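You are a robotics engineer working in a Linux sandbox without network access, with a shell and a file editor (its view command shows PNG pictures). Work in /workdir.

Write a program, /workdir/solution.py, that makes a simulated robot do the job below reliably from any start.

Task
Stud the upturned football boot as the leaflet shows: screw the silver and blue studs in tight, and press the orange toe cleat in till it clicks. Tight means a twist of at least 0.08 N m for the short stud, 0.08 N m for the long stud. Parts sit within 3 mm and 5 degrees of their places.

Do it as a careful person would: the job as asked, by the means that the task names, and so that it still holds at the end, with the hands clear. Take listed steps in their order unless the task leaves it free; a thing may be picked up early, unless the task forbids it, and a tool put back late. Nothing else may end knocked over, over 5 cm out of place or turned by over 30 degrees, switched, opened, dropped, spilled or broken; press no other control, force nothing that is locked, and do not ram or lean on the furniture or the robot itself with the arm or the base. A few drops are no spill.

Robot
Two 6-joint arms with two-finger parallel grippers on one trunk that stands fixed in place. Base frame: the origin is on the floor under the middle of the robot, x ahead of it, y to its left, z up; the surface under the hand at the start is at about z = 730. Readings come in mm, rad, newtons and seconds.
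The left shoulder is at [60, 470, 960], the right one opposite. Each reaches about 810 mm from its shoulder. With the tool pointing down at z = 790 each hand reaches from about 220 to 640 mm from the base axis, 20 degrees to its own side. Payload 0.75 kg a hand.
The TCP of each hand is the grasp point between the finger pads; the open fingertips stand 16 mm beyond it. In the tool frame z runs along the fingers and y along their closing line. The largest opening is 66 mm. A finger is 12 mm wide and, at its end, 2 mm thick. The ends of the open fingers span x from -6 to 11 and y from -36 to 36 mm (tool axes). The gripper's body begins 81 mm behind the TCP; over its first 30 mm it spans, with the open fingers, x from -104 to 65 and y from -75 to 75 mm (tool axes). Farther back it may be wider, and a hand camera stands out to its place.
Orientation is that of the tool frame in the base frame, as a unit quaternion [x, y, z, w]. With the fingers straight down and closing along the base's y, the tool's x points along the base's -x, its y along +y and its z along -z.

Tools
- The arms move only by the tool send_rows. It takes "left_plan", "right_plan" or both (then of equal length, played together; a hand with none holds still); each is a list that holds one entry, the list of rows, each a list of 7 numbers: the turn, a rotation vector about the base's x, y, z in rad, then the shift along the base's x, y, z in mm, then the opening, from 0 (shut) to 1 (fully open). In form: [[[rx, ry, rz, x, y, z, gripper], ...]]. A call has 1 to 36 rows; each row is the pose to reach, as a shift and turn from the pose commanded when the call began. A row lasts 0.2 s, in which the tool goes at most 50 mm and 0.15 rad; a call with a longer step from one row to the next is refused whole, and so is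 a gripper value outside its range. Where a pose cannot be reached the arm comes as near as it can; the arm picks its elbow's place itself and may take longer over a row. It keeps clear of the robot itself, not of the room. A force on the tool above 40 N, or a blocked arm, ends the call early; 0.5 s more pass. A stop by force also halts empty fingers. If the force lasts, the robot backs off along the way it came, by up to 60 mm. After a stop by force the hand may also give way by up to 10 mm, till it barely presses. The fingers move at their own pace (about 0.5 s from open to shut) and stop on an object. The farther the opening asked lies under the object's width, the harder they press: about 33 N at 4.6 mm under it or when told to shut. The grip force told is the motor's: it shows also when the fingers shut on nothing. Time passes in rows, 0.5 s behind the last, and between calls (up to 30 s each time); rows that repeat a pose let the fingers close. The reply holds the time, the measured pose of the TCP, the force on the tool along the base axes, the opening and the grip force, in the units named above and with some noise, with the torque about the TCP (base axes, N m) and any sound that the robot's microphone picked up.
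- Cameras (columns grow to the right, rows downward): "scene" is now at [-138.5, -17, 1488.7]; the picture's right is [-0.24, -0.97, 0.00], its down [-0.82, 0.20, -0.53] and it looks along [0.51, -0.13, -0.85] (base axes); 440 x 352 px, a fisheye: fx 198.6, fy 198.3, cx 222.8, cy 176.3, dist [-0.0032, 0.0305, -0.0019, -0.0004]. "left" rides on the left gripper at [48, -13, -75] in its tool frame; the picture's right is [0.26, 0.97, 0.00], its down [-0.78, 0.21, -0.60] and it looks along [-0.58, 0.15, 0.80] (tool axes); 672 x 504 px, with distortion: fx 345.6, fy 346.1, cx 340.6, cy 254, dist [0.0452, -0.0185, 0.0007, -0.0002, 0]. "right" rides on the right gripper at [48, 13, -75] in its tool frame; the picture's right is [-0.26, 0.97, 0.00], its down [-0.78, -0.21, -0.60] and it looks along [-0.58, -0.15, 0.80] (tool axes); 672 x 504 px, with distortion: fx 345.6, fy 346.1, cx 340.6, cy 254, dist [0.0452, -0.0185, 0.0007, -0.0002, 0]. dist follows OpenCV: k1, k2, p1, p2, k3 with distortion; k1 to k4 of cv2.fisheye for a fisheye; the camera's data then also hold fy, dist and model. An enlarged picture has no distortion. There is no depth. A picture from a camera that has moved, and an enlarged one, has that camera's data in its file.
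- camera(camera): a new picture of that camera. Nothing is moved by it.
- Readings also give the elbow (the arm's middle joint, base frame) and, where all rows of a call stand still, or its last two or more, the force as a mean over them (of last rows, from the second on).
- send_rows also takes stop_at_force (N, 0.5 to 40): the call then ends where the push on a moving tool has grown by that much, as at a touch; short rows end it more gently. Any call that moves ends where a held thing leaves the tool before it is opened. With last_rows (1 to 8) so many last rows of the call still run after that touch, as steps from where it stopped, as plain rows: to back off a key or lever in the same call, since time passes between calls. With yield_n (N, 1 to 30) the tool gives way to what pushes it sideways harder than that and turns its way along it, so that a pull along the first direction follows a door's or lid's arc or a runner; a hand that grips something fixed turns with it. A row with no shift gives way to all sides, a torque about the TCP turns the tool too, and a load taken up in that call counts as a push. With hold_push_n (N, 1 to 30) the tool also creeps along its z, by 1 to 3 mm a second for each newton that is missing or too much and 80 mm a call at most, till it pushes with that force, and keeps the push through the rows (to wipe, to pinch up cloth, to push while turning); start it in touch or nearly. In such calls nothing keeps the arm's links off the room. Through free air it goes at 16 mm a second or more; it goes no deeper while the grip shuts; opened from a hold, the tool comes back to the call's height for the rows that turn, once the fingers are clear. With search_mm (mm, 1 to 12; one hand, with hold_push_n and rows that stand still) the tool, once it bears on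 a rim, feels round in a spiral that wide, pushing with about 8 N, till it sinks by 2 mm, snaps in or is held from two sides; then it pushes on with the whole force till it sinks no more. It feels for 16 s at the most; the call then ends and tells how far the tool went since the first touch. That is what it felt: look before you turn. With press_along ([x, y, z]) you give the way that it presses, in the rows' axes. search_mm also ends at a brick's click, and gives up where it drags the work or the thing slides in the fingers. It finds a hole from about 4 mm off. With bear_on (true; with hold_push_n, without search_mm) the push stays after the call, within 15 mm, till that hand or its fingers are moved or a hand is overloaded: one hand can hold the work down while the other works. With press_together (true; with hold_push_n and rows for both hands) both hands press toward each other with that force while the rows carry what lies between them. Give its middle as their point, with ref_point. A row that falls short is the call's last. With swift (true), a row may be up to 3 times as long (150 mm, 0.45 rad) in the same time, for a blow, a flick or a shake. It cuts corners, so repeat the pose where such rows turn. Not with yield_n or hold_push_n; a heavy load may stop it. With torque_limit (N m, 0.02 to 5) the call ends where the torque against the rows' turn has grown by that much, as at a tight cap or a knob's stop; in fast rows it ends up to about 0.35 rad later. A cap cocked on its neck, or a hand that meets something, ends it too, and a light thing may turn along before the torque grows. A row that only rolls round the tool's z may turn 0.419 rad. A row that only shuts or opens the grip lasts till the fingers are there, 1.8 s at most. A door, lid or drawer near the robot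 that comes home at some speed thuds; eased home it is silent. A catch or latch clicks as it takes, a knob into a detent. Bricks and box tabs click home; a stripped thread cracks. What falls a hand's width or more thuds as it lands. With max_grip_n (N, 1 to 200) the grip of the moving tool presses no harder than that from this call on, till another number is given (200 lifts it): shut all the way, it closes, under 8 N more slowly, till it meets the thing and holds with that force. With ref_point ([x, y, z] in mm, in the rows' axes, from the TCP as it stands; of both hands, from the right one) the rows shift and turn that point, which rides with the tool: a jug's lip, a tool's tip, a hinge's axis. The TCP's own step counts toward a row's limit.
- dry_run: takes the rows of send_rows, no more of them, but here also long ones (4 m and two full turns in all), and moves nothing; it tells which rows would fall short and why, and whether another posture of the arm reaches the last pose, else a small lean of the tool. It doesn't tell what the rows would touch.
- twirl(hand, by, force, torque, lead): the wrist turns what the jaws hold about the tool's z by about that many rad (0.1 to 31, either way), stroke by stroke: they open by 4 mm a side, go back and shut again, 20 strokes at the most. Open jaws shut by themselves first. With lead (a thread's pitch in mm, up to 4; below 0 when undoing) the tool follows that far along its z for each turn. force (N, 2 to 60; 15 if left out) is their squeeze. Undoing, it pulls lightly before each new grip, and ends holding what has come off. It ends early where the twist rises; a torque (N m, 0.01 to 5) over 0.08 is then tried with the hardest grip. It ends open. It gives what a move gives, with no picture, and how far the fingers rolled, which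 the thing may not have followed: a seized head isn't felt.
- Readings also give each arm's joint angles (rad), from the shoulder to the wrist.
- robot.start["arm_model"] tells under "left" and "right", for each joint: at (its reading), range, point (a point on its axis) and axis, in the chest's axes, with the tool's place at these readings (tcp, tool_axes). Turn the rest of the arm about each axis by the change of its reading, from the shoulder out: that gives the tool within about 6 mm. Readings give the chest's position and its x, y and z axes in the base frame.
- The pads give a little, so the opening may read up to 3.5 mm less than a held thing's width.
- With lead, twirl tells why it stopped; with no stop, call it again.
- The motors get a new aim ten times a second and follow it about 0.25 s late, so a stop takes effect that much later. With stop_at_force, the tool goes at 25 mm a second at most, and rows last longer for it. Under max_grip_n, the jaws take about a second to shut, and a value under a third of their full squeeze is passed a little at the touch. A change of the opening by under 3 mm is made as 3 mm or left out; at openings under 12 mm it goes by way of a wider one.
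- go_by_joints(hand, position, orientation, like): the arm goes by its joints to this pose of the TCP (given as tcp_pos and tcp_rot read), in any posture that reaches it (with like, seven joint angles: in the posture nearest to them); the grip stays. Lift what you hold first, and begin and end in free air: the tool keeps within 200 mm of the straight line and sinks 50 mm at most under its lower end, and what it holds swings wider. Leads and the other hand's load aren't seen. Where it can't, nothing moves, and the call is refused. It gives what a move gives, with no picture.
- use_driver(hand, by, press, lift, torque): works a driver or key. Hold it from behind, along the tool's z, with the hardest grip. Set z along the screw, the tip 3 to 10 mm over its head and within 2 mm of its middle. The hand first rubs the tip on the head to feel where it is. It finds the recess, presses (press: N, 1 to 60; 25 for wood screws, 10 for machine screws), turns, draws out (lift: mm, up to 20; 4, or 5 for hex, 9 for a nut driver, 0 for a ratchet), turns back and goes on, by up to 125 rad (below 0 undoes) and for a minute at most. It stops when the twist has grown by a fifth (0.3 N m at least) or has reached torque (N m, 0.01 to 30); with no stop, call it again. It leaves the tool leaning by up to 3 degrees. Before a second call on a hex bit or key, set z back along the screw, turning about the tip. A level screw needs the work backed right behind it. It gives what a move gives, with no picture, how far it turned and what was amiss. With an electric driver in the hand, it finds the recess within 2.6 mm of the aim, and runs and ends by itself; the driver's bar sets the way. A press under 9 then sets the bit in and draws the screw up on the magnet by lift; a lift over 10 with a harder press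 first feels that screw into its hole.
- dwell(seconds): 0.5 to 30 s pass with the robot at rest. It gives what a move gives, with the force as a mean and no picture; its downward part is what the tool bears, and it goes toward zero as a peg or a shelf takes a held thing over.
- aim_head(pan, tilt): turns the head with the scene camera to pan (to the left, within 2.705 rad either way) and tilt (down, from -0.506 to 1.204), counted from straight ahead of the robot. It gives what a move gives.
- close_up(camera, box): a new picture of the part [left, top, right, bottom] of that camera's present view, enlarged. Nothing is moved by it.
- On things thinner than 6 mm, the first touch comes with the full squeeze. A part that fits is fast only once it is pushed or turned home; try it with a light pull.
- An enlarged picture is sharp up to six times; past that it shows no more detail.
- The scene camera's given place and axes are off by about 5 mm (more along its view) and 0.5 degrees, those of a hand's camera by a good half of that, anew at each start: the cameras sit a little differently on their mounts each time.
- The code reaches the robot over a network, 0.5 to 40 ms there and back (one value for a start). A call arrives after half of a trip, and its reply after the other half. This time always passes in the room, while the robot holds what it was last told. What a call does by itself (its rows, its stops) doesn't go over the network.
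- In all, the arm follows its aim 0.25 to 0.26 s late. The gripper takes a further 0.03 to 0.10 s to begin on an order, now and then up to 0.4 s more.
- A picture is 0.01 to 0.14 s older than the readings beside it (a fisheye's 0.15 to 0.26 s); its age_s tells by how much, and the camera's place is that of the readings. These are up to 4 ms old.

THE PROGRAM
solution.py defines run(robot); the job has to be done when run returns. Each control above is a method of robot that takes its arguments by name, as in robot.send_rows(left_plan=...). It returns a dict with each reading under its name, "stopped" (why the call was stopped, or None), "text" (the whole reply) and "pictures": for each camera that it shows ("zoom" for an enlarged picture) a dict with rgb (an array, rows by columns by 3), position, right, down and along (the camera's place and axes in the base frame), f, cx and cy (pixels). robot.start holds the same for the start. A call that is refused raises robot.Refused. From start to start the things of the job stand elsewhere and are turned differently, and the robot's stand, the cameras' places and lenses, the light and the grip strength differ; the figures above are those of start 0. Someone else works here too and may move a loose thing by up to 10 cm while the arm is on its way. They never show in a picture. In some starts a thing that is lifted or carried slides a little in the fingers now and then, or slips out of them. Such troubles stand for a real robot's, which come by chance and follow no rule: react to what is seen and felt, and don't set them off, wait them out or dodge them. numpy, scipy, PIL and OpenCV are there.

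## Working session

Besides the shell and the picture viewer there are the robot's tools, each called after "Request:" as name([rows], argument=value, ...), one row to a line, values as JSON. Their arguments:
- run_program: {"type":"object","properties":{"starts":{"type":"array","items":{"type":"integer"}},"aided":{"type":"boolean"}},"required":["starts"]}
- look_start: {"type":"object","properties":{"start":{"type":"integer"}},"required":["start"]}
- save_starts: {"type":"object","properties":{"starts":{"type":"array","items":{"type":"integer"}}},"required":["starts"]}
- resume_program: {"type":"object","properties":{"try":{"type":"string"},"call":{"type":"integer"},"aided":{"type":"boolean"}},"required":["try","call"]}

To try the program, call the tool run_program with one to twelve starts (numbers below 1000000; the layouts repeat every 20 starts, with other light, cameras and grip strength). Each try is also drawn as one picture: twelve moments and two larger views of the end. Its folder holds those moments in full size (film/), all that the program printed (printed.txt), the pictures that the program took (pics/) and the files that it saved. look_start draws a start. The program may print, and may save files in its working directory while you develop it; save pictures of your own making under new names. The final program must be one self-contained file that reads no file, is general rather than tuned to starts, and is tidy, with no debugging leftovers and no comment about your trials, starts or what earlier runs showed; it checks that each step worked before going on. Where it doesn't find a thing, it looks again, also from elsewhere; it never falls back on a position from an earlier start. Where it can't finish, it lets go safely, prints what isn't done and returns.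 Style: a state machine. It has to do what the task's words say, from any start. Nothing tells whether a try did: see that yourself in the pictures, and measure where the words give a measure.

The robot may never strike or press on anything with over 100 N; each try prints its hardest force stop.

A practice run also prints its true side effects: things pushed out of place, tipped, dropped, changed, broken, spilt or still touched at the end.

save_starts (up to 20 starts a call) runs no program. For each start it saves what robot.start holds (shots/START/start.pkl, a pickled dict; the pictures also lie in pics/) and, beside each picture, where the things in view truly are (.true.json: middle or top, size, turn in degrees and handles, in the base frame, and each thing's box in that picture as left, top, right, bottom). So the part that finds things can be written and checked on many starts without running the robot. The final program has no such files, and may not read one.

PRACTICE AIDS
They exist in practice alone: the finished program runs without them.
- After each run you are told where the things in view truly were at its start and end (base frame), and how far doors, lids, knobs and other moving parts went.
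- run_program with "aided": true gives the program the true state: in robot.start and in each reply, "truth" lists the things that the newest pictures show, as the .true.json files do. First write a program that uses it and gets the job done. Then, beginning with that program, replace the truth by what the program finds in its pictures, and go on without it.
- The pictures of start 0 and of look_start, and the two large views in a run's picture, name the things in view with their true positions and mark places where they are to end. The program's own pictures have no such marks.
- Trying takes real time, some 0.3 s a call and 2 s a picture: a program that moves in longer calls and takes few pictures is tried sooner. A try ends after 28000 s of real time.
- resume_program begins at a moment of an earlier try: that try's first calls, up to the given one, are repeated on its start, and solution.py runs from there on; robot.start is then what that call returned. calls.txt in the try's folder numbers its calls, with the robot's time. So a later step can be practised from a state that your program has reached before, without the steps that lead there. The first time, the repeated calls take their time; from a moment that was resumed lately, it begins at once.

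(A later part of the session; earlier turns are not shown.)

```bash
cd /workdir && cat src/d_job.py; cat dev/mk dev/hooks.py dev/full.py dev/noscrew.py
```

```text
# ---------------------------------------------------------------- the job

# Looks at the boot for calibration: azimuth from the arm's own, tilt, roll and the camera's distance.
CALIBRATION = [(0, 25, 0, 220), (0, 35, -20, 220), (-30, 35, -40, 230), (-45, 35, -40, 190), (-40, 35, 30, 230),
               (0, 20, 20, 190), (30, 35, 40, 230), (45, 25, 40, 250), (45, 35, 0, 190)]
# Points on the outside of the gripper's body and camera, in the tool frame.
BODY = np.array([(x, y, z) for x in (-104, -60, -20, 20, 65) for y in (-75, -25, 25, 75) for z in (-81, -120)], float)
STEEPEST = 52  # with more tilt the camera comes down on the rack
# Heights of the fingertips over a part's shoulder: low to carry it, clear of the boss to turn or press it.
CARRY_HEIGHT, TURN_HEIGHT, PRESS_HEIGHT = 1.5, 2.8, 4.0
LOOSE = 28.0  # an opening that clears the hexagon's corners and the boss
ENTRY = {"short": 5.3, "long": 5.3, "cleat": 2.0}  # the gap under a part that is merely set in its socket
PITCH = 1.0
STROKE = 60.0
ATTEMPTS = 6


def hover(point, R):
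    """A place from which the hand comes down on the point, clear of studs in the sole."""
    return point + 55 * UP - 45 * np.cross(R[:, 1], UP)


def comfort(hand, stops):
    """How far the arm keeps from its limits and singular postures at the (point, R) stops."""
    least = math.inf
    for point, R in stops:
        q = hand.solve(point, R)
        if q is None:
            return -math.inf
        least = min(least, 1.5 - q[1], q[2] - 0.25, 3.2 - abs(q[3]), q[4], 3.2 - abs(q[5]))
    return least


def measure(view, kind, pose, radius, yaws=(0,), spread=(4, 4, 4, 0.06, 0.06, 0.2), cover=None):
    """The part's pose near the expected one, or None if the picture does not show it there."""
    score, pose = seek_part(view, kind, pose[0], [pose[1] @ spin(yaw) for yaw in yaws], radius, cover)
    share, pose = fit_part(view, kind, pose, spread, cover)
    return pose if score > 0.2 and share > 0.45 else None


def any_yaw(kind):
    return np.arange(-30, 30, 7.5) if kind in STUDS else (0,)


class Job:
    """The state machine: each state does one step, checks it and returns the next state."""

    def __init__(self, robot):
        self.robot = robot
        self.hands = [Hand(robot, "left"), Hand(robot, "right")]
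        self.hand = self.hands[0]  # the one at work; the other is parked
        self.sockets = None
        self.todo = list(range(len(SOLE)))
        self.standing = set()  # sockets that may have a part in them which is not fast yet
        self.part = None  # pose of the part to be picked
        self.source = None  # the socket that it waits in, if any
        self.target = None  # the socket that it is carried to
        self.grasp = self.approach = None  # tool orientations for taking it and for setting it in
        self.held = None  # its pose in the tool frame
        self.failures = 0

    @property
    def kind(self):
        return TAKES[self.todo[0]]

    def run(self):
        state = self.find_boot
        while state:
            try:
                state = state()
            except (Trouble, self.robot.Refused) as trouble:
                print(f"{state.__name__}: {trouble}")
                self.failures += 1
                state = self.recover if self.failures < ATTEMPTS else self.give_up

    # ---- states

    def find_boot(self):
        for hand in self.hands:
            hand.park()
        for view in self.boot_views():
            self.sockets = find_sockets(view)
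            if self.sockets is not None:
                return self.calibrate
        raise Trouble("the boot is not to be seen")

    def calibrate(self):
        middle = self.sockets.mean(0)
        for hand in self.hands:
            self.use(hand)
            for azimuth, tilt, roll, distance in CALIBRATION:
                R = leaning(hand.toward(middle) + hand.side * azimuth, tilt) @ spin(hand.side * roll)
                eye = middle - distance * R @ hand.mount[1] @ unit(np.array([0, -0.25, 1]))
                if hand.solve(eye, R, hand.mount[0]) is not None:
                    hand.travel(eye, R, hand.mount[0], FULL_OPENING)
                    hand.sight_boot(self.sockets)
            if (hand.misfit < 5).sum() < 5:
                raise Trouble(f"the {hand.name} hand has too few good pictures of the boot")
        return self.choose

    def choose(self):
        if not self.todo:
            return self.finish
        if self.todo[0] in self.standing:
            return self.screw if self.kind in STUDS else self.press
        return self.take_over if self.standing else self.find_part

    def find_part(self):
        self.source = None
        for hand, point in self.viewpoints():
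            self.use(hand)
            hand.travel(point, leaning(0, 0), opening=FULL_OPENING)
            view = hand.look()
            blobs = [blob for blob in find_blobs(view, self.kind) if self.in_play(blob, view)]
            for blob in sorted(blobs[:6], key=lambda blob: blob[0]):
                self.part = self.recognise(blob)
                if self.part and self.plan_grasp():
                    return self.pick
        raise Trouble(f"no {NAMES[self.kind]} found that can be picked up")

    def take_over(self):
        """Hands a stud that waits in a nearer socket over to the arm that reaches its own."""
        self.source = next(iter(self.standing))
        self.part = self.inspect(self.source, self.stance(self.todo[0])[0])
        if not self.plan_grasp():
            raise Trouble("the waiting stud cannot be taken on")
        return self.pick

    def pick(self):
        hand, R = self.hand, self.grasp
        hand.travel(self.way_in(self.part[0], R), R, opening=LOOSE + 4)
        for height, radius in ((32, 10), (13, 5)):
            hand.move(self.part[0] + height * UP, R)
            self.part = self.see_part(self.part, radius, any_yaw(self.kind))
        grip = self.part[0] + CARRY_HEIGHT * UP
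        hand.settle(grip + 8 * UP, R, across=2, height=4)
        hand.move(grip + UP, R, step=5)
        hand.settle(grip, R, height=1)
        self.shut()
        self.held = (self.part[0] - hand.p) @ hand.R, hand.R.T @ self.part[1]
        self.standing.discard(self.source)
        hand.move(hand.point() + 25 * UP, hand.R, step=5)
        self.see_held(5)
        hand.move(self.way_in(self.part[0], R), R)
        return self.insert

    def insert(self):
        hand, top = self.hand, self.sockets[self.target]
        hand.travel(hover(top, self.approach), self.approach)
        self.see_held(5)
        hand.move(top + 22 * UP, self.upright(), self.held[0], step=15)
        for _ in range(5):
            hand.settle(top + 15 * UP, self.upright(), self.held[0], across=2, height=3)
            view, pose = self.see_held(4)
            boss = measure(view, "boss", (top, np.eye(3)), 3, spread=(1, 1, 0.5, 0.01, 0.01, 0.01),
                           cover=outline(view, self.kind, pose))
            top = boss[0] if boss else top
            hand.settle(top + 10 * UP, self.upright(), self.held[0], across=0.7, height=2)
            hand.nudge(top - hand.point(self.held[0]) + (ENTRY[self.kind] + 0.5) * UP, np.zeros(3), self.held[0], rows=3)
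            hand.bear(1.5, hand.q, self.held[0])
            _, pose = self.see_held(4)
            if self.in_socket(pose, top, 1.2):
                break
            hand.move(hand.point() + 9 * UP, hand.R, step=5)
        else:
            raise Trouble(f"the {NAMES[self.kind]} does not find its socket")
        self.standing.add(self.target)
        self.let_go()
        if not self.in_socket(self.see_part(pose, 3), top, 2.0):
            raise Trouble(f"the {NAMES[self.kind]} did not stay in its socket")
        self.withdraw()
        return self.choose

    def screw(self):
        socket = self.todo[0]
        hand, tilt = self.stance(socket)
        pose = self.inspect(socket, hand)
        top, last = self.sockets[socket], hand.toward(self.sockets[socket]) - STROKE / 2
        for _ in range(20):
            gap = pose[0][2] - top[2]
            first = last + 45 + wrap(bearing(pose[1][:, 0]) - last - 45, STROKE)
            grip = pose[0] + TURN_HEIGHT * UP
            hand.move(grip + UP, leaning(first, tilt), step=6)
            if gap > 0.9:
                strokes = min(10, math.ceil((gap - 0.8) / PITCH * 360 / STROKE))
                pose = self.run_down(pose, first, last, tilt, strokes)
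                continue
            pose, tight = self.tighten(pose, first, last, tilt)
            if tight:
                return self.tick_off
        raise Trouble("the stud does not come tight")

    def press(self):
        socket = self.todo[0]
        hand, tilt = self.stance(socket)
        pose, top = self.inspect(socket, hand), self.sockets[socket]
        grip, R = pose[0] + PRESS_HEIGHT * UP, leaning(hand.toward(top), tilt)
        hand.move(grip + UP, R, step=6)
        hand.settle(grip, R, height=1)
        self.shut()
        q, axis = hand.q, (pose[0] - hand.p) @ hand.R
        for force in range(3, 28, 3):
            hand.bear(force, q, axis)
            clicked = any(sound in hand.reply["text"] for sound in ("snap", "click"))
            if clicked:
                break
        hand.bear(1, hand.q, axis)
        self.let_go()
        gap = self.see_part(pose, 3)[0][2] - top[2]
        if gap > (1.2 if clicked else 0.6):
            raise Trouble("the cleat has not gone home")
        return self.tick_off

    def tick_off(self):
        self.standing.discard(self.todo.pop(0))
        self.failures = 0
        self.withdraw()
        return self.choose

    def recover(self):
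        hand = self.hand
        if self.held and not self.gripping():
            self.held = None
        if not self.held:
            self.let_go()
        if self.sockets is None:
            return self.find_boot
        self.withdraw()
        hand.jump(hand.point(), hand.R)
        if self.held:
            return self.insert
        return self.choose

    def give_up(self):
        print("Not done:", ", ".join(NAMES[TAKES[socket]] for socket in self.todo))
        return None

    def finish(self):
        self.hand.park()
        print("The boot is studded.")
        return None

    # ---- looking

    def scene(self, pan=0.0):
        self.robot.aim_head(pan=pan, tilt=0.75)
        return View(self.robot.close_up(camera="scene", box=[140, 112, 300, 240])["pictures"]["zoom"])

    def boot_views(self):
        for pan in (0.0, 0.3, -0.3):
            yield self.scene(pan)
        for hand in self.hands:
            self.use(hand)
            hand.travel(np.array([380.0, 100.0 * hand.side, 1010.0]), leaning(-20 * hand.side, 10))
            yield hand.look()

    def viewpoints(self):
        """Hands and places to look from: over what the head sees, then all over the bench."""
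        self.hand.park()
        view = self.scene()
        spots = [blob for blob in find_blobs(view, self.kind) if self.in_play(blob, view)][:4]
        spots += [np.array([x, y, 0.0]) for y in (280, -280, 100, -100) for x in (560, 400)]
        for spot in spots:
            hand = self.hands[0 if spot[1] > 0 else 1]
            for back in (0.2, 0.3, 0.4):
                point = spot + back * (hand.chain.points[1] - spot) * [1, 0.3, 0]
                point[2] = self.sockets[0, 2] + 70
                if comfort(hand, [(point, leaning(0, 0))]) > 0.3:
                    yield hand, point
                    break

    def in_play(self, blob, view):
        """Whether a blob is within an arm's reach and not a piece of the boot."""
        reach = min(np.linalg.norm(blob - hand.chain.points[1]) for hand in self.hands)
        sight = blob + np.outer(np.linspace(0, 1, 60), view.eye - blob)
        return reach < 740 and self.boot_distance(sight[sight[:, 2] > TABLE + 55]) > 0

    def boot_distance(self, points):
        """Least distance of the points from a box round the boot and its studs."""
        heel = self.sockets[4:6].mean(0)
        along = unit(self.sockets[:2].mean(0) - heel)
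        local = (points - heel) @ np.column_stack([along, np.cross(UP, along), UP])
        return np.linalg.norm(local - np.clip(local, [-42, -50, -200], [245, 50, 20]), axis=1).min()

    def recognise(self, blob):
        """The pose of the part that a blob is, or None."""
        view = self.hand.look(blob, 5)
        sight = blob - view.eye
        tries = [seek_part(view, self.kind, view.eye + sight * (z - view.eye[2]) / sight[2] - 8 * UP,
                           [spin(yaw) for yaw in any_yaw(self.kind)], 10) for z in TABLE + np.array([14, 28, 42])]
        fits = [fit_part(view, self.kind, pose, (10, 10, 10, 0.1, 0.1, 0.2)) for score, pose in tries if score > 0.3]
        share, pose = max(fits, key=lambda fit: fit[0], default=(0, None))
        return pose if share > 0.55 else None

    def see_part(self, pose, radius, yaws=(0,)):
        view = self.hand.look(pose[0] + 4 * UP)
        pose = measure(view, self.kind, pose, radius, yaws)
        if not pose:
            raise Trouble(f"the {NAMES[self.kind]} is not where it was")
        return pose

    def see_held(self, radius):
        """Measures anew how the part sits in the fingers."""
        hand = self.hand
        expected = hand.point(self.held[0]), hand.R @ self.held[1]
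        view = hand.look(expected[0] - 4 * UP, 2.4)
        pose = measure(view, self.kind, expected, radius) if self.gripping() else None
        if not pose:
            raise Trouble(f"the {NAMES[self.kind]} is not in the fingers as it was")
        self.held = (pose[0] - hand.p) @ hand.R, hand.R.T @ pose[1]
        return view, pose

    def inspect(self, socket, hand):
        """Brings the hand over a socket and measures the part in it."""
        self.use(hand)
        top = self.sockets[socket]
        R = leaning(hand.toward(top), self.stance(socket, [hand])[1])
        hand.travel(hover(top, R), R, opening=LOOSE)
        hand.move(top + 28 * UP, R)
        pose = measure(hand.look(top + 6 * UP), self.kind, (top + 3 * UP, np.eye(3)), 5, any_yaw(self.kind))
        if not pose:
            self.standing.discard(socket)
            raise Trouble("the socket is empty")
        if not self.in_socket(pose, top, 2.5):
            raise Trouble(f"the {NAMES[self.kind]} does not sit in its socket")
        return pose

    def in_socket(self, pose, top, across):
        offset = pose[0] - top
        return math.hypot(*offset[:2]) < across and offset[2] < ENTRY[self.kind] + 1.2 and slant(pose[1]) < 4

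    def gripping(self):
        return self.hand.opening < 1 and FLATS - 3 < self.hand.width < 2 * HEX_RADIUS

    # ---- planning

    def stance(self, socket, hands=None):
        """The hand and the tilt that make a whole stroke round the socket most easily."""
        top = self.sockets[socket]

        def ease(choice):
            hand, tilt = choice
            return comfort(hand, [(top + 6 * UP, leaning(hand.toward(top) + a, tilt)) for a in (-35, 0, 35)])

        return max(((hand, tilt) for hand in hands or self.hands for tilt in range(28, STEEPEST, 3)), key=ease)

    def way_in(self, point, R):
        above = hover(point, R)
        above[2] = self.sockets[0, 2] + 60
        return above

    def plan_grasp(self):
        """Chooses how to take the part and where to: its own socket, or else one to wait in."""
        hand, (point, turn) = self.hand, self.part
        step = STROKE if self.kind in STUDS else 20
        first = hand.toward(point) + wrap(bearing(turn[:, 0]) - hand.toward(point), step)
        azimuths = [first + a for a in np.arange(-60, 61, step)]

        def taking(R):
            clear = self.source is not None or self.boot_distance(point + (BODY - TIP) @ R.T) > 5
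            stops = [(point, R), (point + 30 * UP, R), (self.way_in(point, R), R)]
            return comfort(hand, stops) if clear else -math.inf

        for socket in (s for s in self.todo if TAKES[s] == self.kind and s not in self.standing):
            top, options = self.sockets[socket], []
            for tilt in range(28, STEEPEST + 1, 3):
                take = max(((taking(leaning(a, tilt)), a) for a in azimuths))
                turns = [leaning(hand.toward(top) + a, tilt) for a in (0, -15, 15)]
                give = max((comfort(hand, [(top + 6 * UP, R), (top + 26 * UP, R), (hover(top, R), R)]), i)
                           for i, R in enumerate(turns))
                options.append((min(take[0], give[0]), leaning(take[1], tilt), turns[give[1]]))
            ease, self.grasp, self.approach = max(options, key=lambda option: option[0])
            if ease > 0.15:
                self.target = socket
                return True
        return False

    def upright(self):
        """The orientation near the planned one in which the held part stands upright."""
        axis = self.approach @ self.held[1][:, 2]
        return rot(unit(np.cross(axis, UP)) * math.acos(min(1.0, axis[2]))) @ self.approach

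    # ---- handling

    def use(self, hand):
        if hand is not self.hand:
            self.hand.park()
            self.hand = hand

    def shut(self):
        self.hand.fingers(0.0)
        if not self.gripping():
            raise Trouble(f"the fingers shut to {self.hand.width} mm, not on the {NAMES[self.kind]}")

    def let_go(self):
        self.held = None
        self.hand.fingers(max(self.hand.opening, LOOSE))

    def withdraw(self):
        hand = self.hand
        if hand.point()[2] < self.sockets[0, 2] + 45:
            hand.nudge(24 * UP, np.zeros(3), TIP, rows=3)
            hand.move(self.way_in(hand.point(), hand.R), hand.R)

    def arc(self, point, first, last, tilt, lift=0.0):
        """Joint path on which the fingertips stay at the point while the hand swings round it."""
        shares = np.linspace(0, 1, math.ceil(abs(last - first) / 7.6) + 1)[1:]
        return [self.hand.joints(point + lift * math.sin(math.pi * s) * UP, leaning(first + (last - first) * s, tilt))
                for s in shares]

    def run_down(self, pose, first, last, tilt, strokes):
        """Screws the stud in by so many strokes of gripping, swinging, opening and swinging back."""
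        hand, grip = self.hand, pose[0] + TURN_HEIGHT * UP
        for _ in range(strokes):
            hand.settle(grip, leaning(first, tilt), across=1.8, height=1.6)
            turn = self.arc(hand.point(), first, last, tilt)
            grip = grip - UP * PITCH * (first - last) / 360
            first = last + STROKE
            back = self.arc(grip, last, first, tilt, 2.0)
            start, end = hand.neutral(hand.q), hand.neutral(turn[-1])
            hand.send([(start, LOOSE)] + [(aim, 0.0) for aim in [start, *hand.plan(turn, hand.q, start), end]]
                      + [(aim, LOOSE) for aim in [end, *hand.plan(back, turn[-1], end)]])
            hand.learn(back[-1], 0.4)
        return self.see_part((grip - TURN_HEIGHT * UP, spin(first)), 3, any_yaw(self.kind))

    def tighten(self, pose, first, last, tilt):
        """One stroke in short steps. A stud that stays behind and spreads the fingers is tight."""
        hand = self.hand
        hand.settle(pose[0] + TURN_HEIGHT * UP, leaning(first, tilt), across=1.5, height=1.0)
        self.shut()
        point, width = hand.point(), hand.width
        stops = np.linspace(first, last, math.ceil((first - last) / 21) + 1)
        for start, end in zip(stops, stops[1:]):
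            hand.follow(self.arc(point, start, end, tilt), rate=0)
            if hand.width > width + 0.5:
                break
        spread, azimuth = hand.width > width + 0.5, bearing(np.cross(hand.R[:, 1], UP))
        self.let_go()
        pose = self.see_part((pose[0], spin(end)), 3, any_yaw(self.kind))
        return pose, spread and abs(wrap(bearing(pose[1][:, 0]) - azimuth, STROKE)) > 3


def run(robot):
    Job(robot).run()
#!/bin/bash
cd /workdir; cat src/*.py > solution.py
if [ -n "$1" ]; then cat dev/hooks.py dev/$1.py >> solution.py; fi
if [ -n "$2" ]; then echo "RESUME = '$(base64 -w0 $2)'" >> solution.py; fi
python -m py_compile solution.py

# ================= dev hooks
import pickle
np.set_printoptions(precision=2, suppress=True, linewidth=200)
LOG = []
_look = Hand.look
def look(self, point=None, zoom=3):
    v = _look(self, point, zoom); keep(v, self.name, self); return v
def keep(v, name, hand=None):
    v.tag = 'v%03d' % len(LOG); cv2.imwrite(v.tag + '.jpg', v.rgb[:, :, ::-1], [cv2.IMWRITE_JPEG_QUALITY, 97])
    LOG.append(dict(tag=v.tag, hand=name, eye=v.eye, R=v.R, f=v.f, centre=v.centre, dist=v.dist, p=hand and hand.p, Rt=hand and hand.R, t=hand and hand.reply['t'], w=hand and hand.width))
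    pickle.dump(LOG, open('log.pkl', 'wb'))
Hand.look = look
def truth(r, *names):
    return [(t['name'], t['centre'], t['yaw'], t['tilt']) for t in r.get('truth', []) if any(n in t['name'] for n in names or ('stud', 'cleat'))]
OUT = open('trace.txt', 'w')
def say(*a): print(*a, file=OUT, flush=True)
def desc(pose): return pose and '%s yaw %.1f lean %s' % (pose[0].round(2), bearing(pose[1][:, 0]), np.degrees(pose[1][:2, 2]).round(1))
JOB = []
if 'Job' in globals():
    def traced(name):
        f = getattr(Job, name)
        def g(self):
            JOB[:] = [self]; say('== %s todo %s %s t%.0f call %d' % (name, self.todo[:1], self.hand.name, max(h.reply['t'] for h in self.hands), CALLS[0])); checkpoint(self, name); return f(self)
        g.__name__ = name; setattr(Job, name, g)
    STATES = 'find_boot calibrate find_part take_over pick insert screw press recover give_up finish put_down'.split()
    _scene = Job.scene
    def scene(self, pan=0.0):
        v = _scene(self, pan); keep(v, 'scene'); return v
    Job.scene = scene
    _seek, _fit = seek_part, fit_part
    SC = [0]
    def seek_part(*a, **k):
        r = _seek(*a, **k); SC.append(r[0]); return r
    def fit_part(view, kind, pose, spread, cover=None):
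        share, pose = _fit(view, kind, pose, spread, cover); J = JOB[0]; h = J.hand
        near = min(J.sockets, key=lambda s: np.linalg.norm(s - pose[0]))
        say('   ', view.tag, kind, 'score %.2f share %.2f' % (max(SC), share), desc(pose), '| K-S', (h.point() - pose[0]).round(1), 'S-B', (pose[0] - near).round(2) if np.linalg.norm(pose[0] - near) < 30 else '', 'w', h.width); SC[:] = [0]
        LOG[-1].setdefault('fits', []).append((kind, pose)); return share, pose
    _plan = Job.plan_grasp
    def plan_grasp(self):
        r = _plan(self); f = lambda R: 'az %.0f tilt %.0f' % (bearing(np.cross(R[:, 1], UP)), math.degrees(math.acos(-R[2, 2])))
        say('    plan', r, self.target, *((f(self.grasp), f(self.approach)) if r else ())); return r
    Job.plan_grasp = plan_grasp
    _settle = Hand.settle
    def settle(self, point, R, local=TIP, across=1.2, height=1.2):
        n = len(DATA); e0 = self.point(local) - point
        try: _settle(self, point, R, local, across, height)
        finally: say('      settle', e0.round(1), len(DATA) - n, (self.point(local) - point).round(1), (self.lag[:, 1:3]*1e3).round(0).ravel())
    Hand.settle = settle
    _tighten = Job.tighten
    def tighten(self, pose, first, last, tilt):
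        n = len(DATA); r = _tighten(self, pose, first, last, tilt)
        say('    tighten', r[1], 'w', [d['w'] for d in DATA[n:] if d['w'] < 22], 'mz', [d['m'][2] for d in DATA[n:] if d['w'] < 22]); return r
    Job.tighten = tighten
    DATA = []; _read = Hand.read
    def read(self, reply):
        new = reply is not getattr(self, 'reply', None); _read(self, reply)
        if not new: return
        notes = [l for l in reply.get('text', '').split('\n') if not l.startswith(('t:', 'left_', 'right_', 'chest', 'head', 'left joints allow', 'right joints allow', 'stops so far'))]
        if notes and hasattr(self, 'aim'): say('    !! t%.1f' % reply['t'], notes, 'K', self.point().round(0), 'w', self.width, 'f', reply[self.name + '_ft_force'])
    Hand.read = read
    _send = Hand.send
    def send(self, steps, **k):
        try: _send(self, steps, **k)
        finally: DATA.append(dict(hand=self.name, t=self.reply['t'], q=self.q, aim=self.aim, f=self.reply[self.name + '_ft_force'], m=self.reply[self.name + '_moment'], w=self.width, K=self.point(), ff=self.reply[self.name + '_finger_force']))
    Hand.send = send
    CALLS = [0]; RESUME = None
    class Proxy:
        def __init__(self, robot): self._r = robot
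        def __getattr__(self, k):
            f = getattr(self._r, k)
            if k in ('start', 'Refused'): return f
            def g(*a, **kw):
                CALLS[0] += 1; return f(*a, **kw)
            return g
    def checkpoint(job, name):
        def plain(o): return {k: v for k, v in o.__dict__.items() if k not in ('robot', 'hands', 'hand', 'chain', 'lens', 'reply')}
        hands = [(plain(h), h.chain.__dict__, {k: v for k, v in h.lens.__dict__.items() if k not in ('rgb', 'smooth')}, {k: v for k, v in h.reply.items() if k != 'pictures'}) for h in job.hands]
        pickle.dump((name, CALLS[0], plain(job), job.hands.index(job.hand), hands), open('ck_%d_%s.pkl' % (CALLS[0], name), 'wb'))
    def restore(robot):
        import base64
        name, CALLS[0], d, i, hands = pickle.loads(base64.b64decode(RESUME))
        job = Job.__new__(Job); job.__dict__.update(DEFAULTS); job.__dict__.update(d); job.robot = robot; job.hands = []
        for hd, cd, ld, reply in hands:
            h = Hand.__new__(Hand); h.__dict__.update(HAND_DEFAULTS); h.__dict__.update(hd); h.robot = robot; h.reply = reply
            h.chain = Chain.__new__(Chain); h.chain.__dict__.update(cd); h.lens = View.__new__(View); h.lens.__dict__.update(ld); job.hands.append(h)
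        job.hand = job.hands[i]
        first = [getattr(job, name)]
        def find_boot():
            del job.find_boot; return first[0]
        job.find_boot = find_boot
        return job
    DEFAULTS = {}; HAND_DEFAULTS = {}
    def run(robot):
        for n in STATES:
            if hasattr(Job, n): traced(n)
        robot = Proxy(robot)
        try: (restore(robot) if RESUME else Job(robot)).run()
        finally:
            pickle.dump(DATA, open('data.pkl', 'wb')); pickle.dump(LOG, open('log.pkl', 'wb')); pickle.dump({k: v for k, v in robot.start.items() if k not in ('pictures', 'truth')}, open('start.pkl', 'wb'))
            for h in JOB[0].hands: say(h.name, np.degrees(h.errors[:6]).round(1), h.errors[6:9].round(1), h.errors[12:].round(1), h.misfit.round(1))

def screw(self): return self.tick_off
Job.screw = screw
ATTEMPTS = 3
```

```bash
cd /workdir && ls runs | tail -15; grep -v settle runs/021_start20/trace.txt | cut -c1-220 | sed -n 1,150p
```

```text
020_start7
020_start8
020_start9
021_start13
021_start14
021_start15
021_start16
021_start17
021_start18
021_start19
021_start20
021_start21
021_start22
021_start23
021_start24
== find_boot todo [0] left t0 call 0
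== calibrate todo [0] left t4 call 4
== find_part todo [0] right t48 call 41
    v021 short score 0.61 share 0.47 [491.03 257.32 750.14] yaw -3.4 lean [1.1 0.8] | K-S [-313.    46.3  180.1] S-B  w 65.9
    v021 short score 0.00 share 0.64 [487.33 257.83 753.17] yaw -0.0 lean [-0.2  0.1] | K-S [-309.3   45.7  177.1] S-B  w 65.9
    v021 short score 0.00 share 0.55 [486.39 257.81 753.84] yaw -1.0 lean [0.3 0.7] | K-S [-308.3   45.8  176.4] S-B  w 65.9
    plan True 0 az -60 tilt 52 az -29 tilt 52
== pick todo [0] left t54 call 48
    v022 short score 0.66 share 0.81 [487.06 258.01 753.1 ] yaw 0.6 lean [-0.  -0.2] | K-S [ 0.8  0.6 32.5] S-B  w 32.0
    v023 short score 0.58 share 0.85 [487.12 258.08 753.03] yaw 0.5 lean [ 0.  -0.1] | K-S [ 1.1  0.3 12.9] S-B  w 32.0
    v024 short score 0.57 share 0.66 [487.62 258.77 776.69] yaw -0.6 lean [ 1.1 -0.1] | K-S [ 0.  -0.4  1.4] S-B  w 14.7
== insert todo [0] left t67 call 58
    v025 short score 0.45 share 0.72 [550.46 -26.44 909.5 ] yaw 30.4 lean [1.  0.9] | K-S [ 0.4 -0.4  1.6] S-B  w 14.7
    v026 short score 0.35 share 0.71 [590.1  -48.   874.86] yaw 30.2 lean [0.6 0.2] | K-S [ 0.5 -0.5  1.5] S-B [ 0.58  1.21 14.62] w 14.7
    v026 boss score 0.78 share 0.86 [589.77 -48.65 860.25] yaw -0.0 lean [-0.  0.] | K-S [ 0.8  0.2 16.2] S-B [ 0.25  0.56 -0.  ] w 14.7
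    v027 short score 0.53 share 0.71 [589.79 -48.87 865.28] yaw 29.8 lean [ 0.3 -0.1] | K-S [ 0.7 -0.6  1.6] S-B [0.28 0.33 5.03] w 14.7
    v028 short score 0.52 share 0.74 [589.41 -48.95 865.49] yaw 29.7 lean [ 0.3 -0. ] | K-S [ 0.7 -0.8  1.3] S-B [-0.11  0.26  5.25] w 27.8
== screw todo [0] left t81 call 74
    v029 short score 0.61 share 0.81 [589.16 -49.17 865.7 ] yaw -30.3 lean [0.1 0.2] | K-S [-2.  -1.7 20.9] S-B [-0.36  0.04  5.45] w 28.0
    v030 short score 0.62 share 0.81 [589.48 -49.59 864.12] yaw 68.5 lean [0.  0.2] | K-S [ 0.6 -0.2  2. ] S-B [-0.04 -0.38  3.88] w 27.8
    v031 short score 0.61 share 0.79 [589.35 -49.27 862.3 ] yaw 69.4 lean [0.  0.3] | K-S [ 1.1 -1.4  0.3] S-B [-0.16 -0.06  2.05] w 27.8
    v032 short score 0.63 share 0.75 [589.59 -49.43 860.96] yaw 69.9 lean [0.1 0.2] | K-S [0.2 0.3 1.9] S-B [ 0.07 -0.23  0.72] w 27.8
    v033 short score 0.55 share 0.83 [589.41 -48.98 860.94] yaw 7.4 lean [0.2 0. ] | K-S [1.1 1.  8.2] S-B [-0.11  0.23  0.69] w 27.8
    tighten False w [14.7, 14.7, 14.7, 14.7] mz [-0.08, 0.07, 0.02, 0.05]
    v034 short score 0.55 share 0.82 [589.15 -49.03 860.76] yaw 8.2 lean [ 0.3 -0. ] | K-S [ 1.  -0.3  3.5] S-B [-0.37  0.18  0.51] w 27.8
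    tighten False w [14.7, 14.7, 14.7, 14.7] mz [-0.02, 0.05, 0.03, 0.07]
    v035 short score 0.53 share 0.80 [589.46 -49.06 860.24] yaw 8.0 lean [ 0.2 -0. ] | K-S [-0.3  0.4  3.4] S-B [-0.06  0.15 -0.01] w 27.8
    tighten False w [14.7, 14.7, 14.7, 14.7] mz [-0.11, 0.07, 0.07, 0.09]
    v036 short score 0.52 share 0.77 [589.31 -49.24 860.65] yaw -5.7 lean [0.2 0. ] | K-S [-0.2 -0.6  2.4] S-B [-0.2  -0.03  0.41] w 27.8
    tighten True w [14.7, 15.0, 17.0] mz [-0.01, 0.37, 0.2]
== find_part todo [1] right t271 call 153
    v039 short score 0.68 share 0.24 [538.46 257.61 743.06] yaw -14.2 lean [-0.5  1.2] | K-S [-58.3  13.8 187. ] S-B  w 65.8
    v039 short score 0.00 share 0.88 [534.63 257.98 754.09] yaw 0.4 lean [-0.3  0.1] | K-S [-54.5  13.4 176. ] S-B  w 65.8
    v039 short score 0.00 share 0.89 [534.64 257.98 754.07] yaw 0.4 lean [-0.3  0.1] | K-S [-54.5  13.4 176. ] S-B  w 65.8
    plan True 1 az -60 tilt 46 az -63 tilt 46
== pick todo [1] left t277 call 160
    v040 short score 0.67 share 0.79 [534.96 258.32 752.65] yaw 0.5 lean [-0.1  0. ] | K-S [-0.5  0.8 34.3] S-B  w 31.8
    v041 short score 0.64 share 0.84 [534.92 258.34 752.87] yaw 0.5 lean [-0.  0.] | K-S [-0.7  0.2 13.1] S-B  w 31.8
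    v042 short score 0.53 share 0.74 [535.3  259.47 777.85] yaw 0.4 lean [ 0.3 -0.4] | K-S [-0.  -0.6  0.5] S-B  w 14.7
== insert todo [1] left t290 call 170
    v043 short score 0.50 share 0.75 [508.46  -7.39 912.65] yaw -2.9 lean [ 0.5 -0.4] | K-S [-0.  -0.6  0.5] S-B  w 14.7
    v044 short score 0.55 share 0.71 [529.26 -48.8  873.28] yaw -2.8 lean [ 0.6 -0.6] | K-S [-0.  -0.6  0.5] S-B [-0.25  0.83 13.03] w 14.7
    v044 boss score 0.87 share 0.87 [529.94 -49.37 860.16] yaw 0.0 lean [ 0.1 -0.1] | K-S [-0.7 -0.  13.6] S-B [ 0.42  0.26 -0.09] w 14.7
    v045 short score 0.55 share 0.73 [529.79 -49.28 865.17] yaw -2.9 lean [ 0.1 -0.2] | K-S [-0.1 -0.5  0.5] S-B [0.27 0.35 4.93] w 14.7
    v046 short score 0.67 share 0.79 [529.79 -49.21 865.3 ] yaw -3.1 lean [0.1 0. ] | K-S [-0.7  0.5 -1.8] S-B [0.27 0.42 5.05] w 27.8
== screw todo [1] left t303 call 185
    v047 short score 0.72 share 0.83 [529.49 -49.72 865.54] yaw -3.3 lean [0.1 0.1] | K-S [-0.1 -0.4 22.7] S-B [-0.03 -0.09  5.29] w 27.8
    v048 short score 0.77 share 0.85 [529.12 -49.66 863.84] yaw 71.6 lean [0.3 0.3] | K-S [ 1.  -0.5  2.1] S-B [-0.4  -0.03  3.6 ] w 27.8
    v049 short score 0.77 share 0.83 [529.46 -49.67 862.37] yaw 72.6 lean [0.  0.3] | K-S [ 0.6 -0.2  1.8] S-B [-0.05 -0.04  2.12] w 27.8
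    v050 short score 0.75 share 0.85 [529.32 -49.86 860.57] yaw 71.7 lean [0.3 0.2] | K-S [ 1.1 -0.5  2.5] S-B [-0.2  -0.23  0.32] w 27.8
    v051 short score 0.71 share 0.86 [529.14 -49.19 860.78] yaw 11.1 lean [0.2 0. ] | K-S [-0.2 -0.6  2. ] S-B [-0.38  0.44  0.54] w 27.8
    tighten False w [14.7, 14.7, 14.7, 14.7] mz [-0.03, 0.07, 0.01, 0.02]
    v052 short score 0.73 share 0.87 [529.38 -49.41 860.89] yaw 11.2 lean [ 0.2 -0.1] | K-S [0.3 0.6 2.5] S-B [-0.14  0.22  0.64] w 27.8
    tighten False w [14.7, 14.7, 14.7, 14.7] mz [0.07, 0.08, 0.01, 0.06]
    v053 short score 0.70 share 0.80 [529.45 -49.5  860.39] yaw 13.1 lean [0.1 0.1] | K-S [-0.5 -0.1  2.6] S-B [-0.07  0.13  0.14] w 27.8
    tighten False w [14.7, 14.7, 14.7, 14.7] mz [0.05, 0.02, 0.04, 0.15]
    v054 short score 0.71 share 0.86 [529.13 -49.5  860.61] yaw 66.0 lean [0.1 0.1] | K-S [1.2 1.1 2.5] S-B [-0.39  0.13  0.36] w 28.0
    tighten True w [14.7, 15.8] mz [0.01, 0.41]
== find_part todo [2] right t494 call 265
    v057 short score 0.65 share 0.32 [587.94 259.41 741.9 ] yaw 2.1 lean [ 0.1 -0.9] | K-S [-107.2   13.   189.8] S-B  w 65.8
    v057 short score 0.00 share 0.83 [582.04 258.82 753.6 ] yaw 0.4 lean [-0.2 -0.2] | K-S [-101.3   13.6  178.1] S-B  w 65.8
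    v057 short score 0.00 share 0.83 [581.99 258.82 753.69] yaw 0.4 lean [-0.2 -0.2] | K-S [-101.2   13.6  178. ] S-B  w 65.8
    plan True 2 az -60 tilt 46 az -56 tilt 46
== pick todo [2] left t500 call 272
    v058 short score 0.66 share 0.84 [582.97 258.53 752.86] yaw 0.4 lean [-0. -0.] | K-S [-0.  -0.2 32.3] S-B  w 31.8
    v059 short score 0.63 share 0.85 [583.23 258.73 753.14] yaw 0.6 lean [-0. -0.] | K-S [-0.1 -0.2 12.3] S-B  w 31.8
    v060 short score 0.51 share 0.73 [584.13 259.29 776.91] yaw 0.4 lean [-0.8 -0.4] | K-S [-0.2 -0.3  0.6] S-B  w 14.7
== insert todo [2] left t513 call 284
    v061 short score 0.50 share 0.71 [563.02  40.52 913.61] yaw 3.7 lean [-0.4 -0.5] | K-S [-0.2 -0.3  0.7] S-B  w 14.7
    v062 short score 0.44 share 0.73 [589.87   2.31 876.71] yaw 3.6 lean [-0.2 -0.3] | K-S [-0.3 -0.3  0.7] S-B [ 0.72 -0.48 16.47] w 14.7
    v062 boss score 0.89 share 0.81 [589.25   3.05 860.38] yaw -0.0 lean [ 0.1 -0.1] | K-S [ 0.4 -1.  17.1] S-B [0.1  0.26 0.13] w 14.7
    v063 short score 0.54 share 0.71 [589.17   3.15 865.53] yaw 3.5 lean [ 0.2 -0.1] | K-S [-0.2 -0.3  0.7] S-B [0.02 0.36 5.28] w 14.7
    v064 short score 0.65 share 0.81 [589.12   3.05 865.61] yaw 3.5 lean [ 0.1 -0.1] | K-S [-0.3 -0.5  0.7] S-B [-0.03  0.26  5.37] w 27.8
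== screw todo [2] left t524 call 297
    v065 short score 0.54 share 0.82 [588.91   2.46 865.87] yaw 3.4 lean [0.1 0.1] | K-S [-1.6  1.2 21.6] S-B [-0.24 -0.33  5.63] w 28.0
    v066 short score 0.63 share 0.88 [589.04   2.72 863.98] yaw 71.2 lean [-0.1 -0. ] | K-S [0.2 0.2 1.6] S-B [-0.11 -0.07  3.73] w 27.7
    v067 short score 0.53 share 0.70 [588.79   2.47 862.13] yaw 72.9 lean [0.1 0.1] | K-S [-0.6  0.1  2.8] S-B [-0.36 -0.32  1.88] w 27.8
    v068 short score 0.53 share 0.72 [588.92   2.46 860.96] yaw 72.2 lean [-0.1  0. ] | K-S [ 0.  -0.1  2. ] S-B [-0.23 -0.33  0.71] w 27.8
    v069 short score 0.66 share 0.74 [588.68   2.82 860.72] yaw 11.5 lean [0.2 0.2] | K-S [0.5 0.5 4.7] S-B [-0.48  0.03  0.47] w 27.8
    tighten False w [14.7, 14.7, 14.7, 14.7] mz [0.12, 0.07, 0.05, 0.05]
    v070 short score 0.64 share 0.75 [588.64   2.93 860.67] yaw 11.3 lean [ 0.3 -0.1] | K-S [-0.7 -0.4  3.2] S-B [-0.51  0.14  0.42] w 27.8
    tighten False w [14.7, 14.7, 14.7, 14.7] mz [-0.09, 0.06, 0.06, 0.1]
    v071 short score 0.58 share 0.81 [588.53   2.72 860.82] yaw 10.8 lean [0.2 0.1] | K-S [-0.4 -0.2  1.8] S-B [-0.62 -0.08  0.58] w 27.8
    tighten False w [14.7, 14.7, 14.7, 14.7] mz [0.15, 0.05, 0.06, 0.04]
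    v072 short score 0.55 share 0.81 [588.94   2.92 860.49] yaw 27.4 lean [ 0.1 -0. ] | K-S [-1.5 -0.1  1.7] S-B [-0.21  0.13  0.24] w 28.0
    tighten True w [14.9, 14.7, 14.7, 16.0] mz [0.13, 0.14, 0.18, 0.38]
== find_part todo [3] right t719 call 385
    v078 short score 0.37 share 0.29 [597.9  140.06 737.53] yaw -18.6 lean [1.5 0.4] | K-S [-418.2  164.2  192.1] S-B  w 65.8
    v078 short score 0.00 share 0.28 [565.13 151.29 752.02] yaw -18.6 lean [-0.5  1. ] | K-S [-385.4  152.9  177.6] S-B  w 65.8
    v078 short score 0.00 share 0.25 [544.46 158.42 764.38] yaw -18.6 lean [0.8 0.8] | K-S [-364.8  145.8  165.3] S-B  w 65.8
    v079 short score 0.60 share 0.40 [646.34 259.28 746.13] yaw -0.1 lean [-2.9 -0. ] | K-S [-466.7   44.9  183.5] S-B  w 65.8
    v079 short score 0.00 share 0.63 [632.98 260.18 752.85] yaw 0.4 lean [-0.5  0. ] | K-S [-453.3   44.   176.8] S-B  w 65.8
    v079 short score 0.00 share 0.44 [612.56 260.99 763.26] yaw -2.2 lean [1.8 0.1] | K-S [-432.9   43.2  166.4] S-B  w 65.8
    plan True 3 az -60 tilt 40 az -60 tilt 40
== pick todo [3] left t724 call 396
    v080 short score 0.71 share 0.78 [631.   258.75 753.18] yaw 0.5 lean [-0.2 -0.1] | K-S [ 0.9  2.  33.3] S-B  w 31.8
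    v081 short score 0.67 share 0.80 [630.97 258.93 753.05] yaw 0.5 lean [-0.1 -0. ] | K-S [ 0.9  0.3 14.7] S-B  w 31.8
    v082 short score 0.51 share 0.77 [629.74 259.33 776.15] yaw 0.3 lean [ 0.5 -0.4] | K-S [-0.4  0.2  1.2] S-B  w 14.7
== insert todo [3] left t739 call 407
    v083 short score 0.60 share 0.76 [510.3   41.09 912.97] yaw 0.4 lean [ 0.4 -0.1] | K-S [-0.5  0.3  1.2] S-B  w 14.7
    v084 short score 0.52 share 0.75 [532.63   2.1  875.47] yaw 0.8 lean [ 0.2 -0.5] | K-S [-0.5  0.2  1.2] S-B [-0.52 -0.3  15.23] w 14.7
    v084 boss score 0.85 share 0.84 [533.34   2.65 860.34] yaw 0.0 lean [ 0. -0.] | K-S [-1.2 -0.3 16.4] S-B [0.19 0.25 0.1 ] w 14.7
    v085 short score 0.52 share 0.66 [533.48   2.74 865.47] yaw 0.7 lean [ 0.1 -0.3] | K-S [-0.7  0.6  1.3] S-B [0.33 0.34 5.23] w 14.7
    v086 short score 0.71 share 0.84 [533.28   2.76 865.6 ] yaw 0.7 lean [ 0.1 -0.2] | K-S [-0.4  0.8  1. ] S-B [0.13 0.37 5.35] w 27.8
== screw todo [3] left t752 call 421
    v087 short score 0.69 share 0.82 [533.01   2.59 865.53] yaw 0.6 lean [0.1 0.2] | K-S [-0.7 -0.2 20.3] S-B [-0.14  0.19  5.28] w 28.0
    v088 short score 0.72 share 0.82 [532.79   2.28 863.99] yaw 75.0 lean [0.2 0.2] | K-S [0.9 0.1 2.3] S-B [-0.36 -0.12  3.74] w 27.8
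    v089 short score 0.72 share 0.83 [533.03   2.09 862.33] yaw 75.1 lean [0.1 0.3] | K-S [ 0.4 -0.5  2.6] S-B [-0.13 -0.31  2.08] w 27.8
    v090 short score 0.74 share 0.82 [533.01   2.15 860.68] yaw 75.0 lean [0.3 0.2] | K-S [ 0.9 -0.1  2.7] S-B [-0.14 -0.25  0.44] w 27.8
    v091 short score 0.67 share 0.81 [532.86   2.47 860.91] yaw 13.7 lean [0.2 0. ] | K-S [0.1 0.4 1.4] S-B [-0.29  0.07  0.67] w 27.8
    tighten False w [14.7, 14.7, 14.7, 14.7] mz [0.07, 0.05, 0.03, 0.04]
    v092 short score 0.66 share 0.80 [532.94   2.3  860.7 ] yaw 14.4 lean [0.3 0. ] | K-S [0.7 0.7 3.2] S-B [-0.21 -0.09  0.46] w 27.8
    tighten False w [14.7, 14.7, 14.7, 14.7] mz [-0.1, 0.06, 0.0, 0.08]
    v093 short score 0.66 share 0.83 [532.85   2.57 860.82] yaw 24.6 lean [0. 0.] | K-S [ 1.8 -0.1  4.9] S-B [-0.3   0.18  0.58] w 28.2
    tighten False w [14.7, 14.7, 14.7, 15.0] mz [0.04, 0.05, 0.12, 0.47]
    v094 short score 0.63 share 0.82 [533.04   2.35 860.33] yaw 84.5 lean [0.2 0.2] | K-S [-0.7 -1.5  2.6] S-B [-0.11 -0.05  0.08] w 28.2
    tighten True w [14.7, 16.2] mz [-0.1, 0.44]
== find_part todo [4] right t937 call 494
    v097 long score 0.78 share 0.80 [ 514.23 -212.86  752.51] yaw 0.4 lean [-0.1 -0.1] | K-S [-86.9 -19.  179.5] S-B  w 65.9
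    v097 long score 0.00 share 0.81 [ 514.18 -212.86  752.61] yaw 0.4 lean [-0.1 -0.1] | K-S [-86.8 -19.  179.4] S-B  w 65.9
    v097 long score 0.00 share 0.81 [ 514.1  -212.87  752.81] yaw 0.4 lean [-0.1 -0.1] | K-S [-86.7 -19.  179.2] S-B  w 65.9
    plan True 5 az 60 tilt 52 az 51 tilt 52
== pick todo [4] right t942 call 500
    v098 long score 0.74 share 0.85 [ 513.53 -212.77  752.04] yaw 0.4 lean [ 0. -0.] | K-S [ 2.7 -0.6 35.1] S-B  w 32.0
    v099 long score 0.70 share 0.81 [ 513.63 -212.23  752.09] yaw 0.5 lean [-0.  -0.2] | K-S [ 1.9  0.3 15.4] S-B  w 32.0
    v100 long score 0.61 share 0.70 [ 514.95 -213.69  776.12] yaw 0.2 lean [0.1 0.1] | K-S [-0.2 -0.7  0.5] S-B  w 14.7
== insert todo [4] right t956 call 512
    v101 long score 0.62 share 0.73 [508.09  84.47 911.03] yaw -9.1 lean [0.3 0.5] | K-S [-0.2 -0.6  0.6] S-B  w 14.7
    v102 long score 0.63 share 0.68 [539.02 120.96 874.99] yaw -9.4 lean [-0.3 -0. ] | K-S [-0.2 -0.5  0.6] S-B [ 0.71 -0.48 14.74] w 14.7
    v102 boss score 0.59 share 0.71 [538.17 121.75 860.06] yaw 0.0 lean [-0.1  0.1] | K-S [ 0.7 -1.3 15.5] S-B [-0.15  0.32 -0.18] w 14.7
    v103 long score 0.61 share 0.74 [538.56 121.06 865.36] yaw -8.9 lean [-0.3  0.1] | K-S [-0.6 -1.   0.6] S-B [ 0.25 -0.38  5.12] w 14.7
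    v104 long score 0.65 share 0.85 [538.08 121.09 865.53] yaw -8.6 lean [-0.1  0.1] | K-S [-0.5 -0.9  1.3] S-B [-0.23 -0.34  5.29] w 27.8
== take_over todo [4] right t972 call 529
    v105 long score 0.77 share 0.84 [538.38 121.61 865.86] yaw -8.6 lean [ 0.1 -0.2] | K-S [-1.1 -0.2 20.5] S-B [0.06 0.17 5.61] w 27.8
    plan True 4 az -69 tilt 31 az -49 tilt 31
== pick todo [4] left t977 call 533
    v106 long score 0.81 share 0.86 [538.72 121.75 865.88] yaw -8.5 lean [ 0.1 -0.3] | K-S [ 0.   0.7 31.5] S-B [0.4  0.31 5.64] w 31.8
    v107 long score 0.81 share 0.87 [538.76 121.88 865.68] yaw -8.5 lean [ 0.1 -0.3] | K-S [ 0.   0.1 13.4] S-B [0.44 0.45 5.43] w 31.8
    v108 long score 0.70 share 0.78 [538.22 121.59 891.36] yaw -8.0 lean [-0.3  0.2] | K-S [-0.2 -0.5  1.8] S-B  w 14.7
== insert todo [4] left t986 call 543
    v109 long score 0.69 share 0.70 [549.82 156.48 913.64] yaw 11.4 lean [-0.2  0.5] | K-S [ 0.1 -0.5  1.7] S-B  w 14.7
    v110 long score 0.70 share 0.75 [580.67 121.92 875.29] yaw 11.8 lean [ 0.1 -0.2] | K-S [ 0.1 -0.6  1.7] S-B [ 0.36  0.19 15.04] w 14.7
    v110 boss score 0.82 share 0.82 [580.64 122.11 860.61] yaw 0.0 lean [ 0.  -0.1] | K-S [ 0.2 -0.7 16.4] S-B [0.32 0.38 0.37] w 14.7
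    v111 long score 0.69 share 0.75 [580.71 122.48 866.08] yaw 11.8 lean [ 0.1 -0.1] | K-S [ 0.3 -0.8  1.8] S-B [0.4  0.75 5.83] w 14.7
    v112 long score 0.76 share 0.83 [580.59 122.28 866.08] yaw 11.8 lean [ 0.1 -0.1] | K-S [-0.3 -0.4  0.9] S-B [0.28 0.55 5.83] w 27.8
== screw todo [4] left t997 call 558
    v113 long score 0.76 share 0.87 [580.56 121.93 865.7 ] yaw 11.7 lean [ 0.1 -0.1] | K-S [-1.7 -0.2 21.6] S-B [0.24 0.19 5.46] w 27.8
    v114 long score 0.77 share 0.84 [580.38 122.15 864.08] yaw -2.3 lean [ 0.3 -0. ] | K-S [ 0.2 -0.5  1.9] S-B [0.07 0.42 3.83] w 27.8
    v115 long score 0.74 share 0.82 [580.29 122.26 862.54] yaw -3.7 lean [ 0.2 -0. ] | K-S [ 0.3 -0.4  2.2] S-B [-0.02  0.53  2.29] w 27.8
    v116 long score 0.73 share 0.81 [580.29 122.28 861.02] yaw -1.1 lean [0.3 0. ] | K-S [0.3 0.  2.9] S-B [-0.02  0.55  0.78] w 27.8
```

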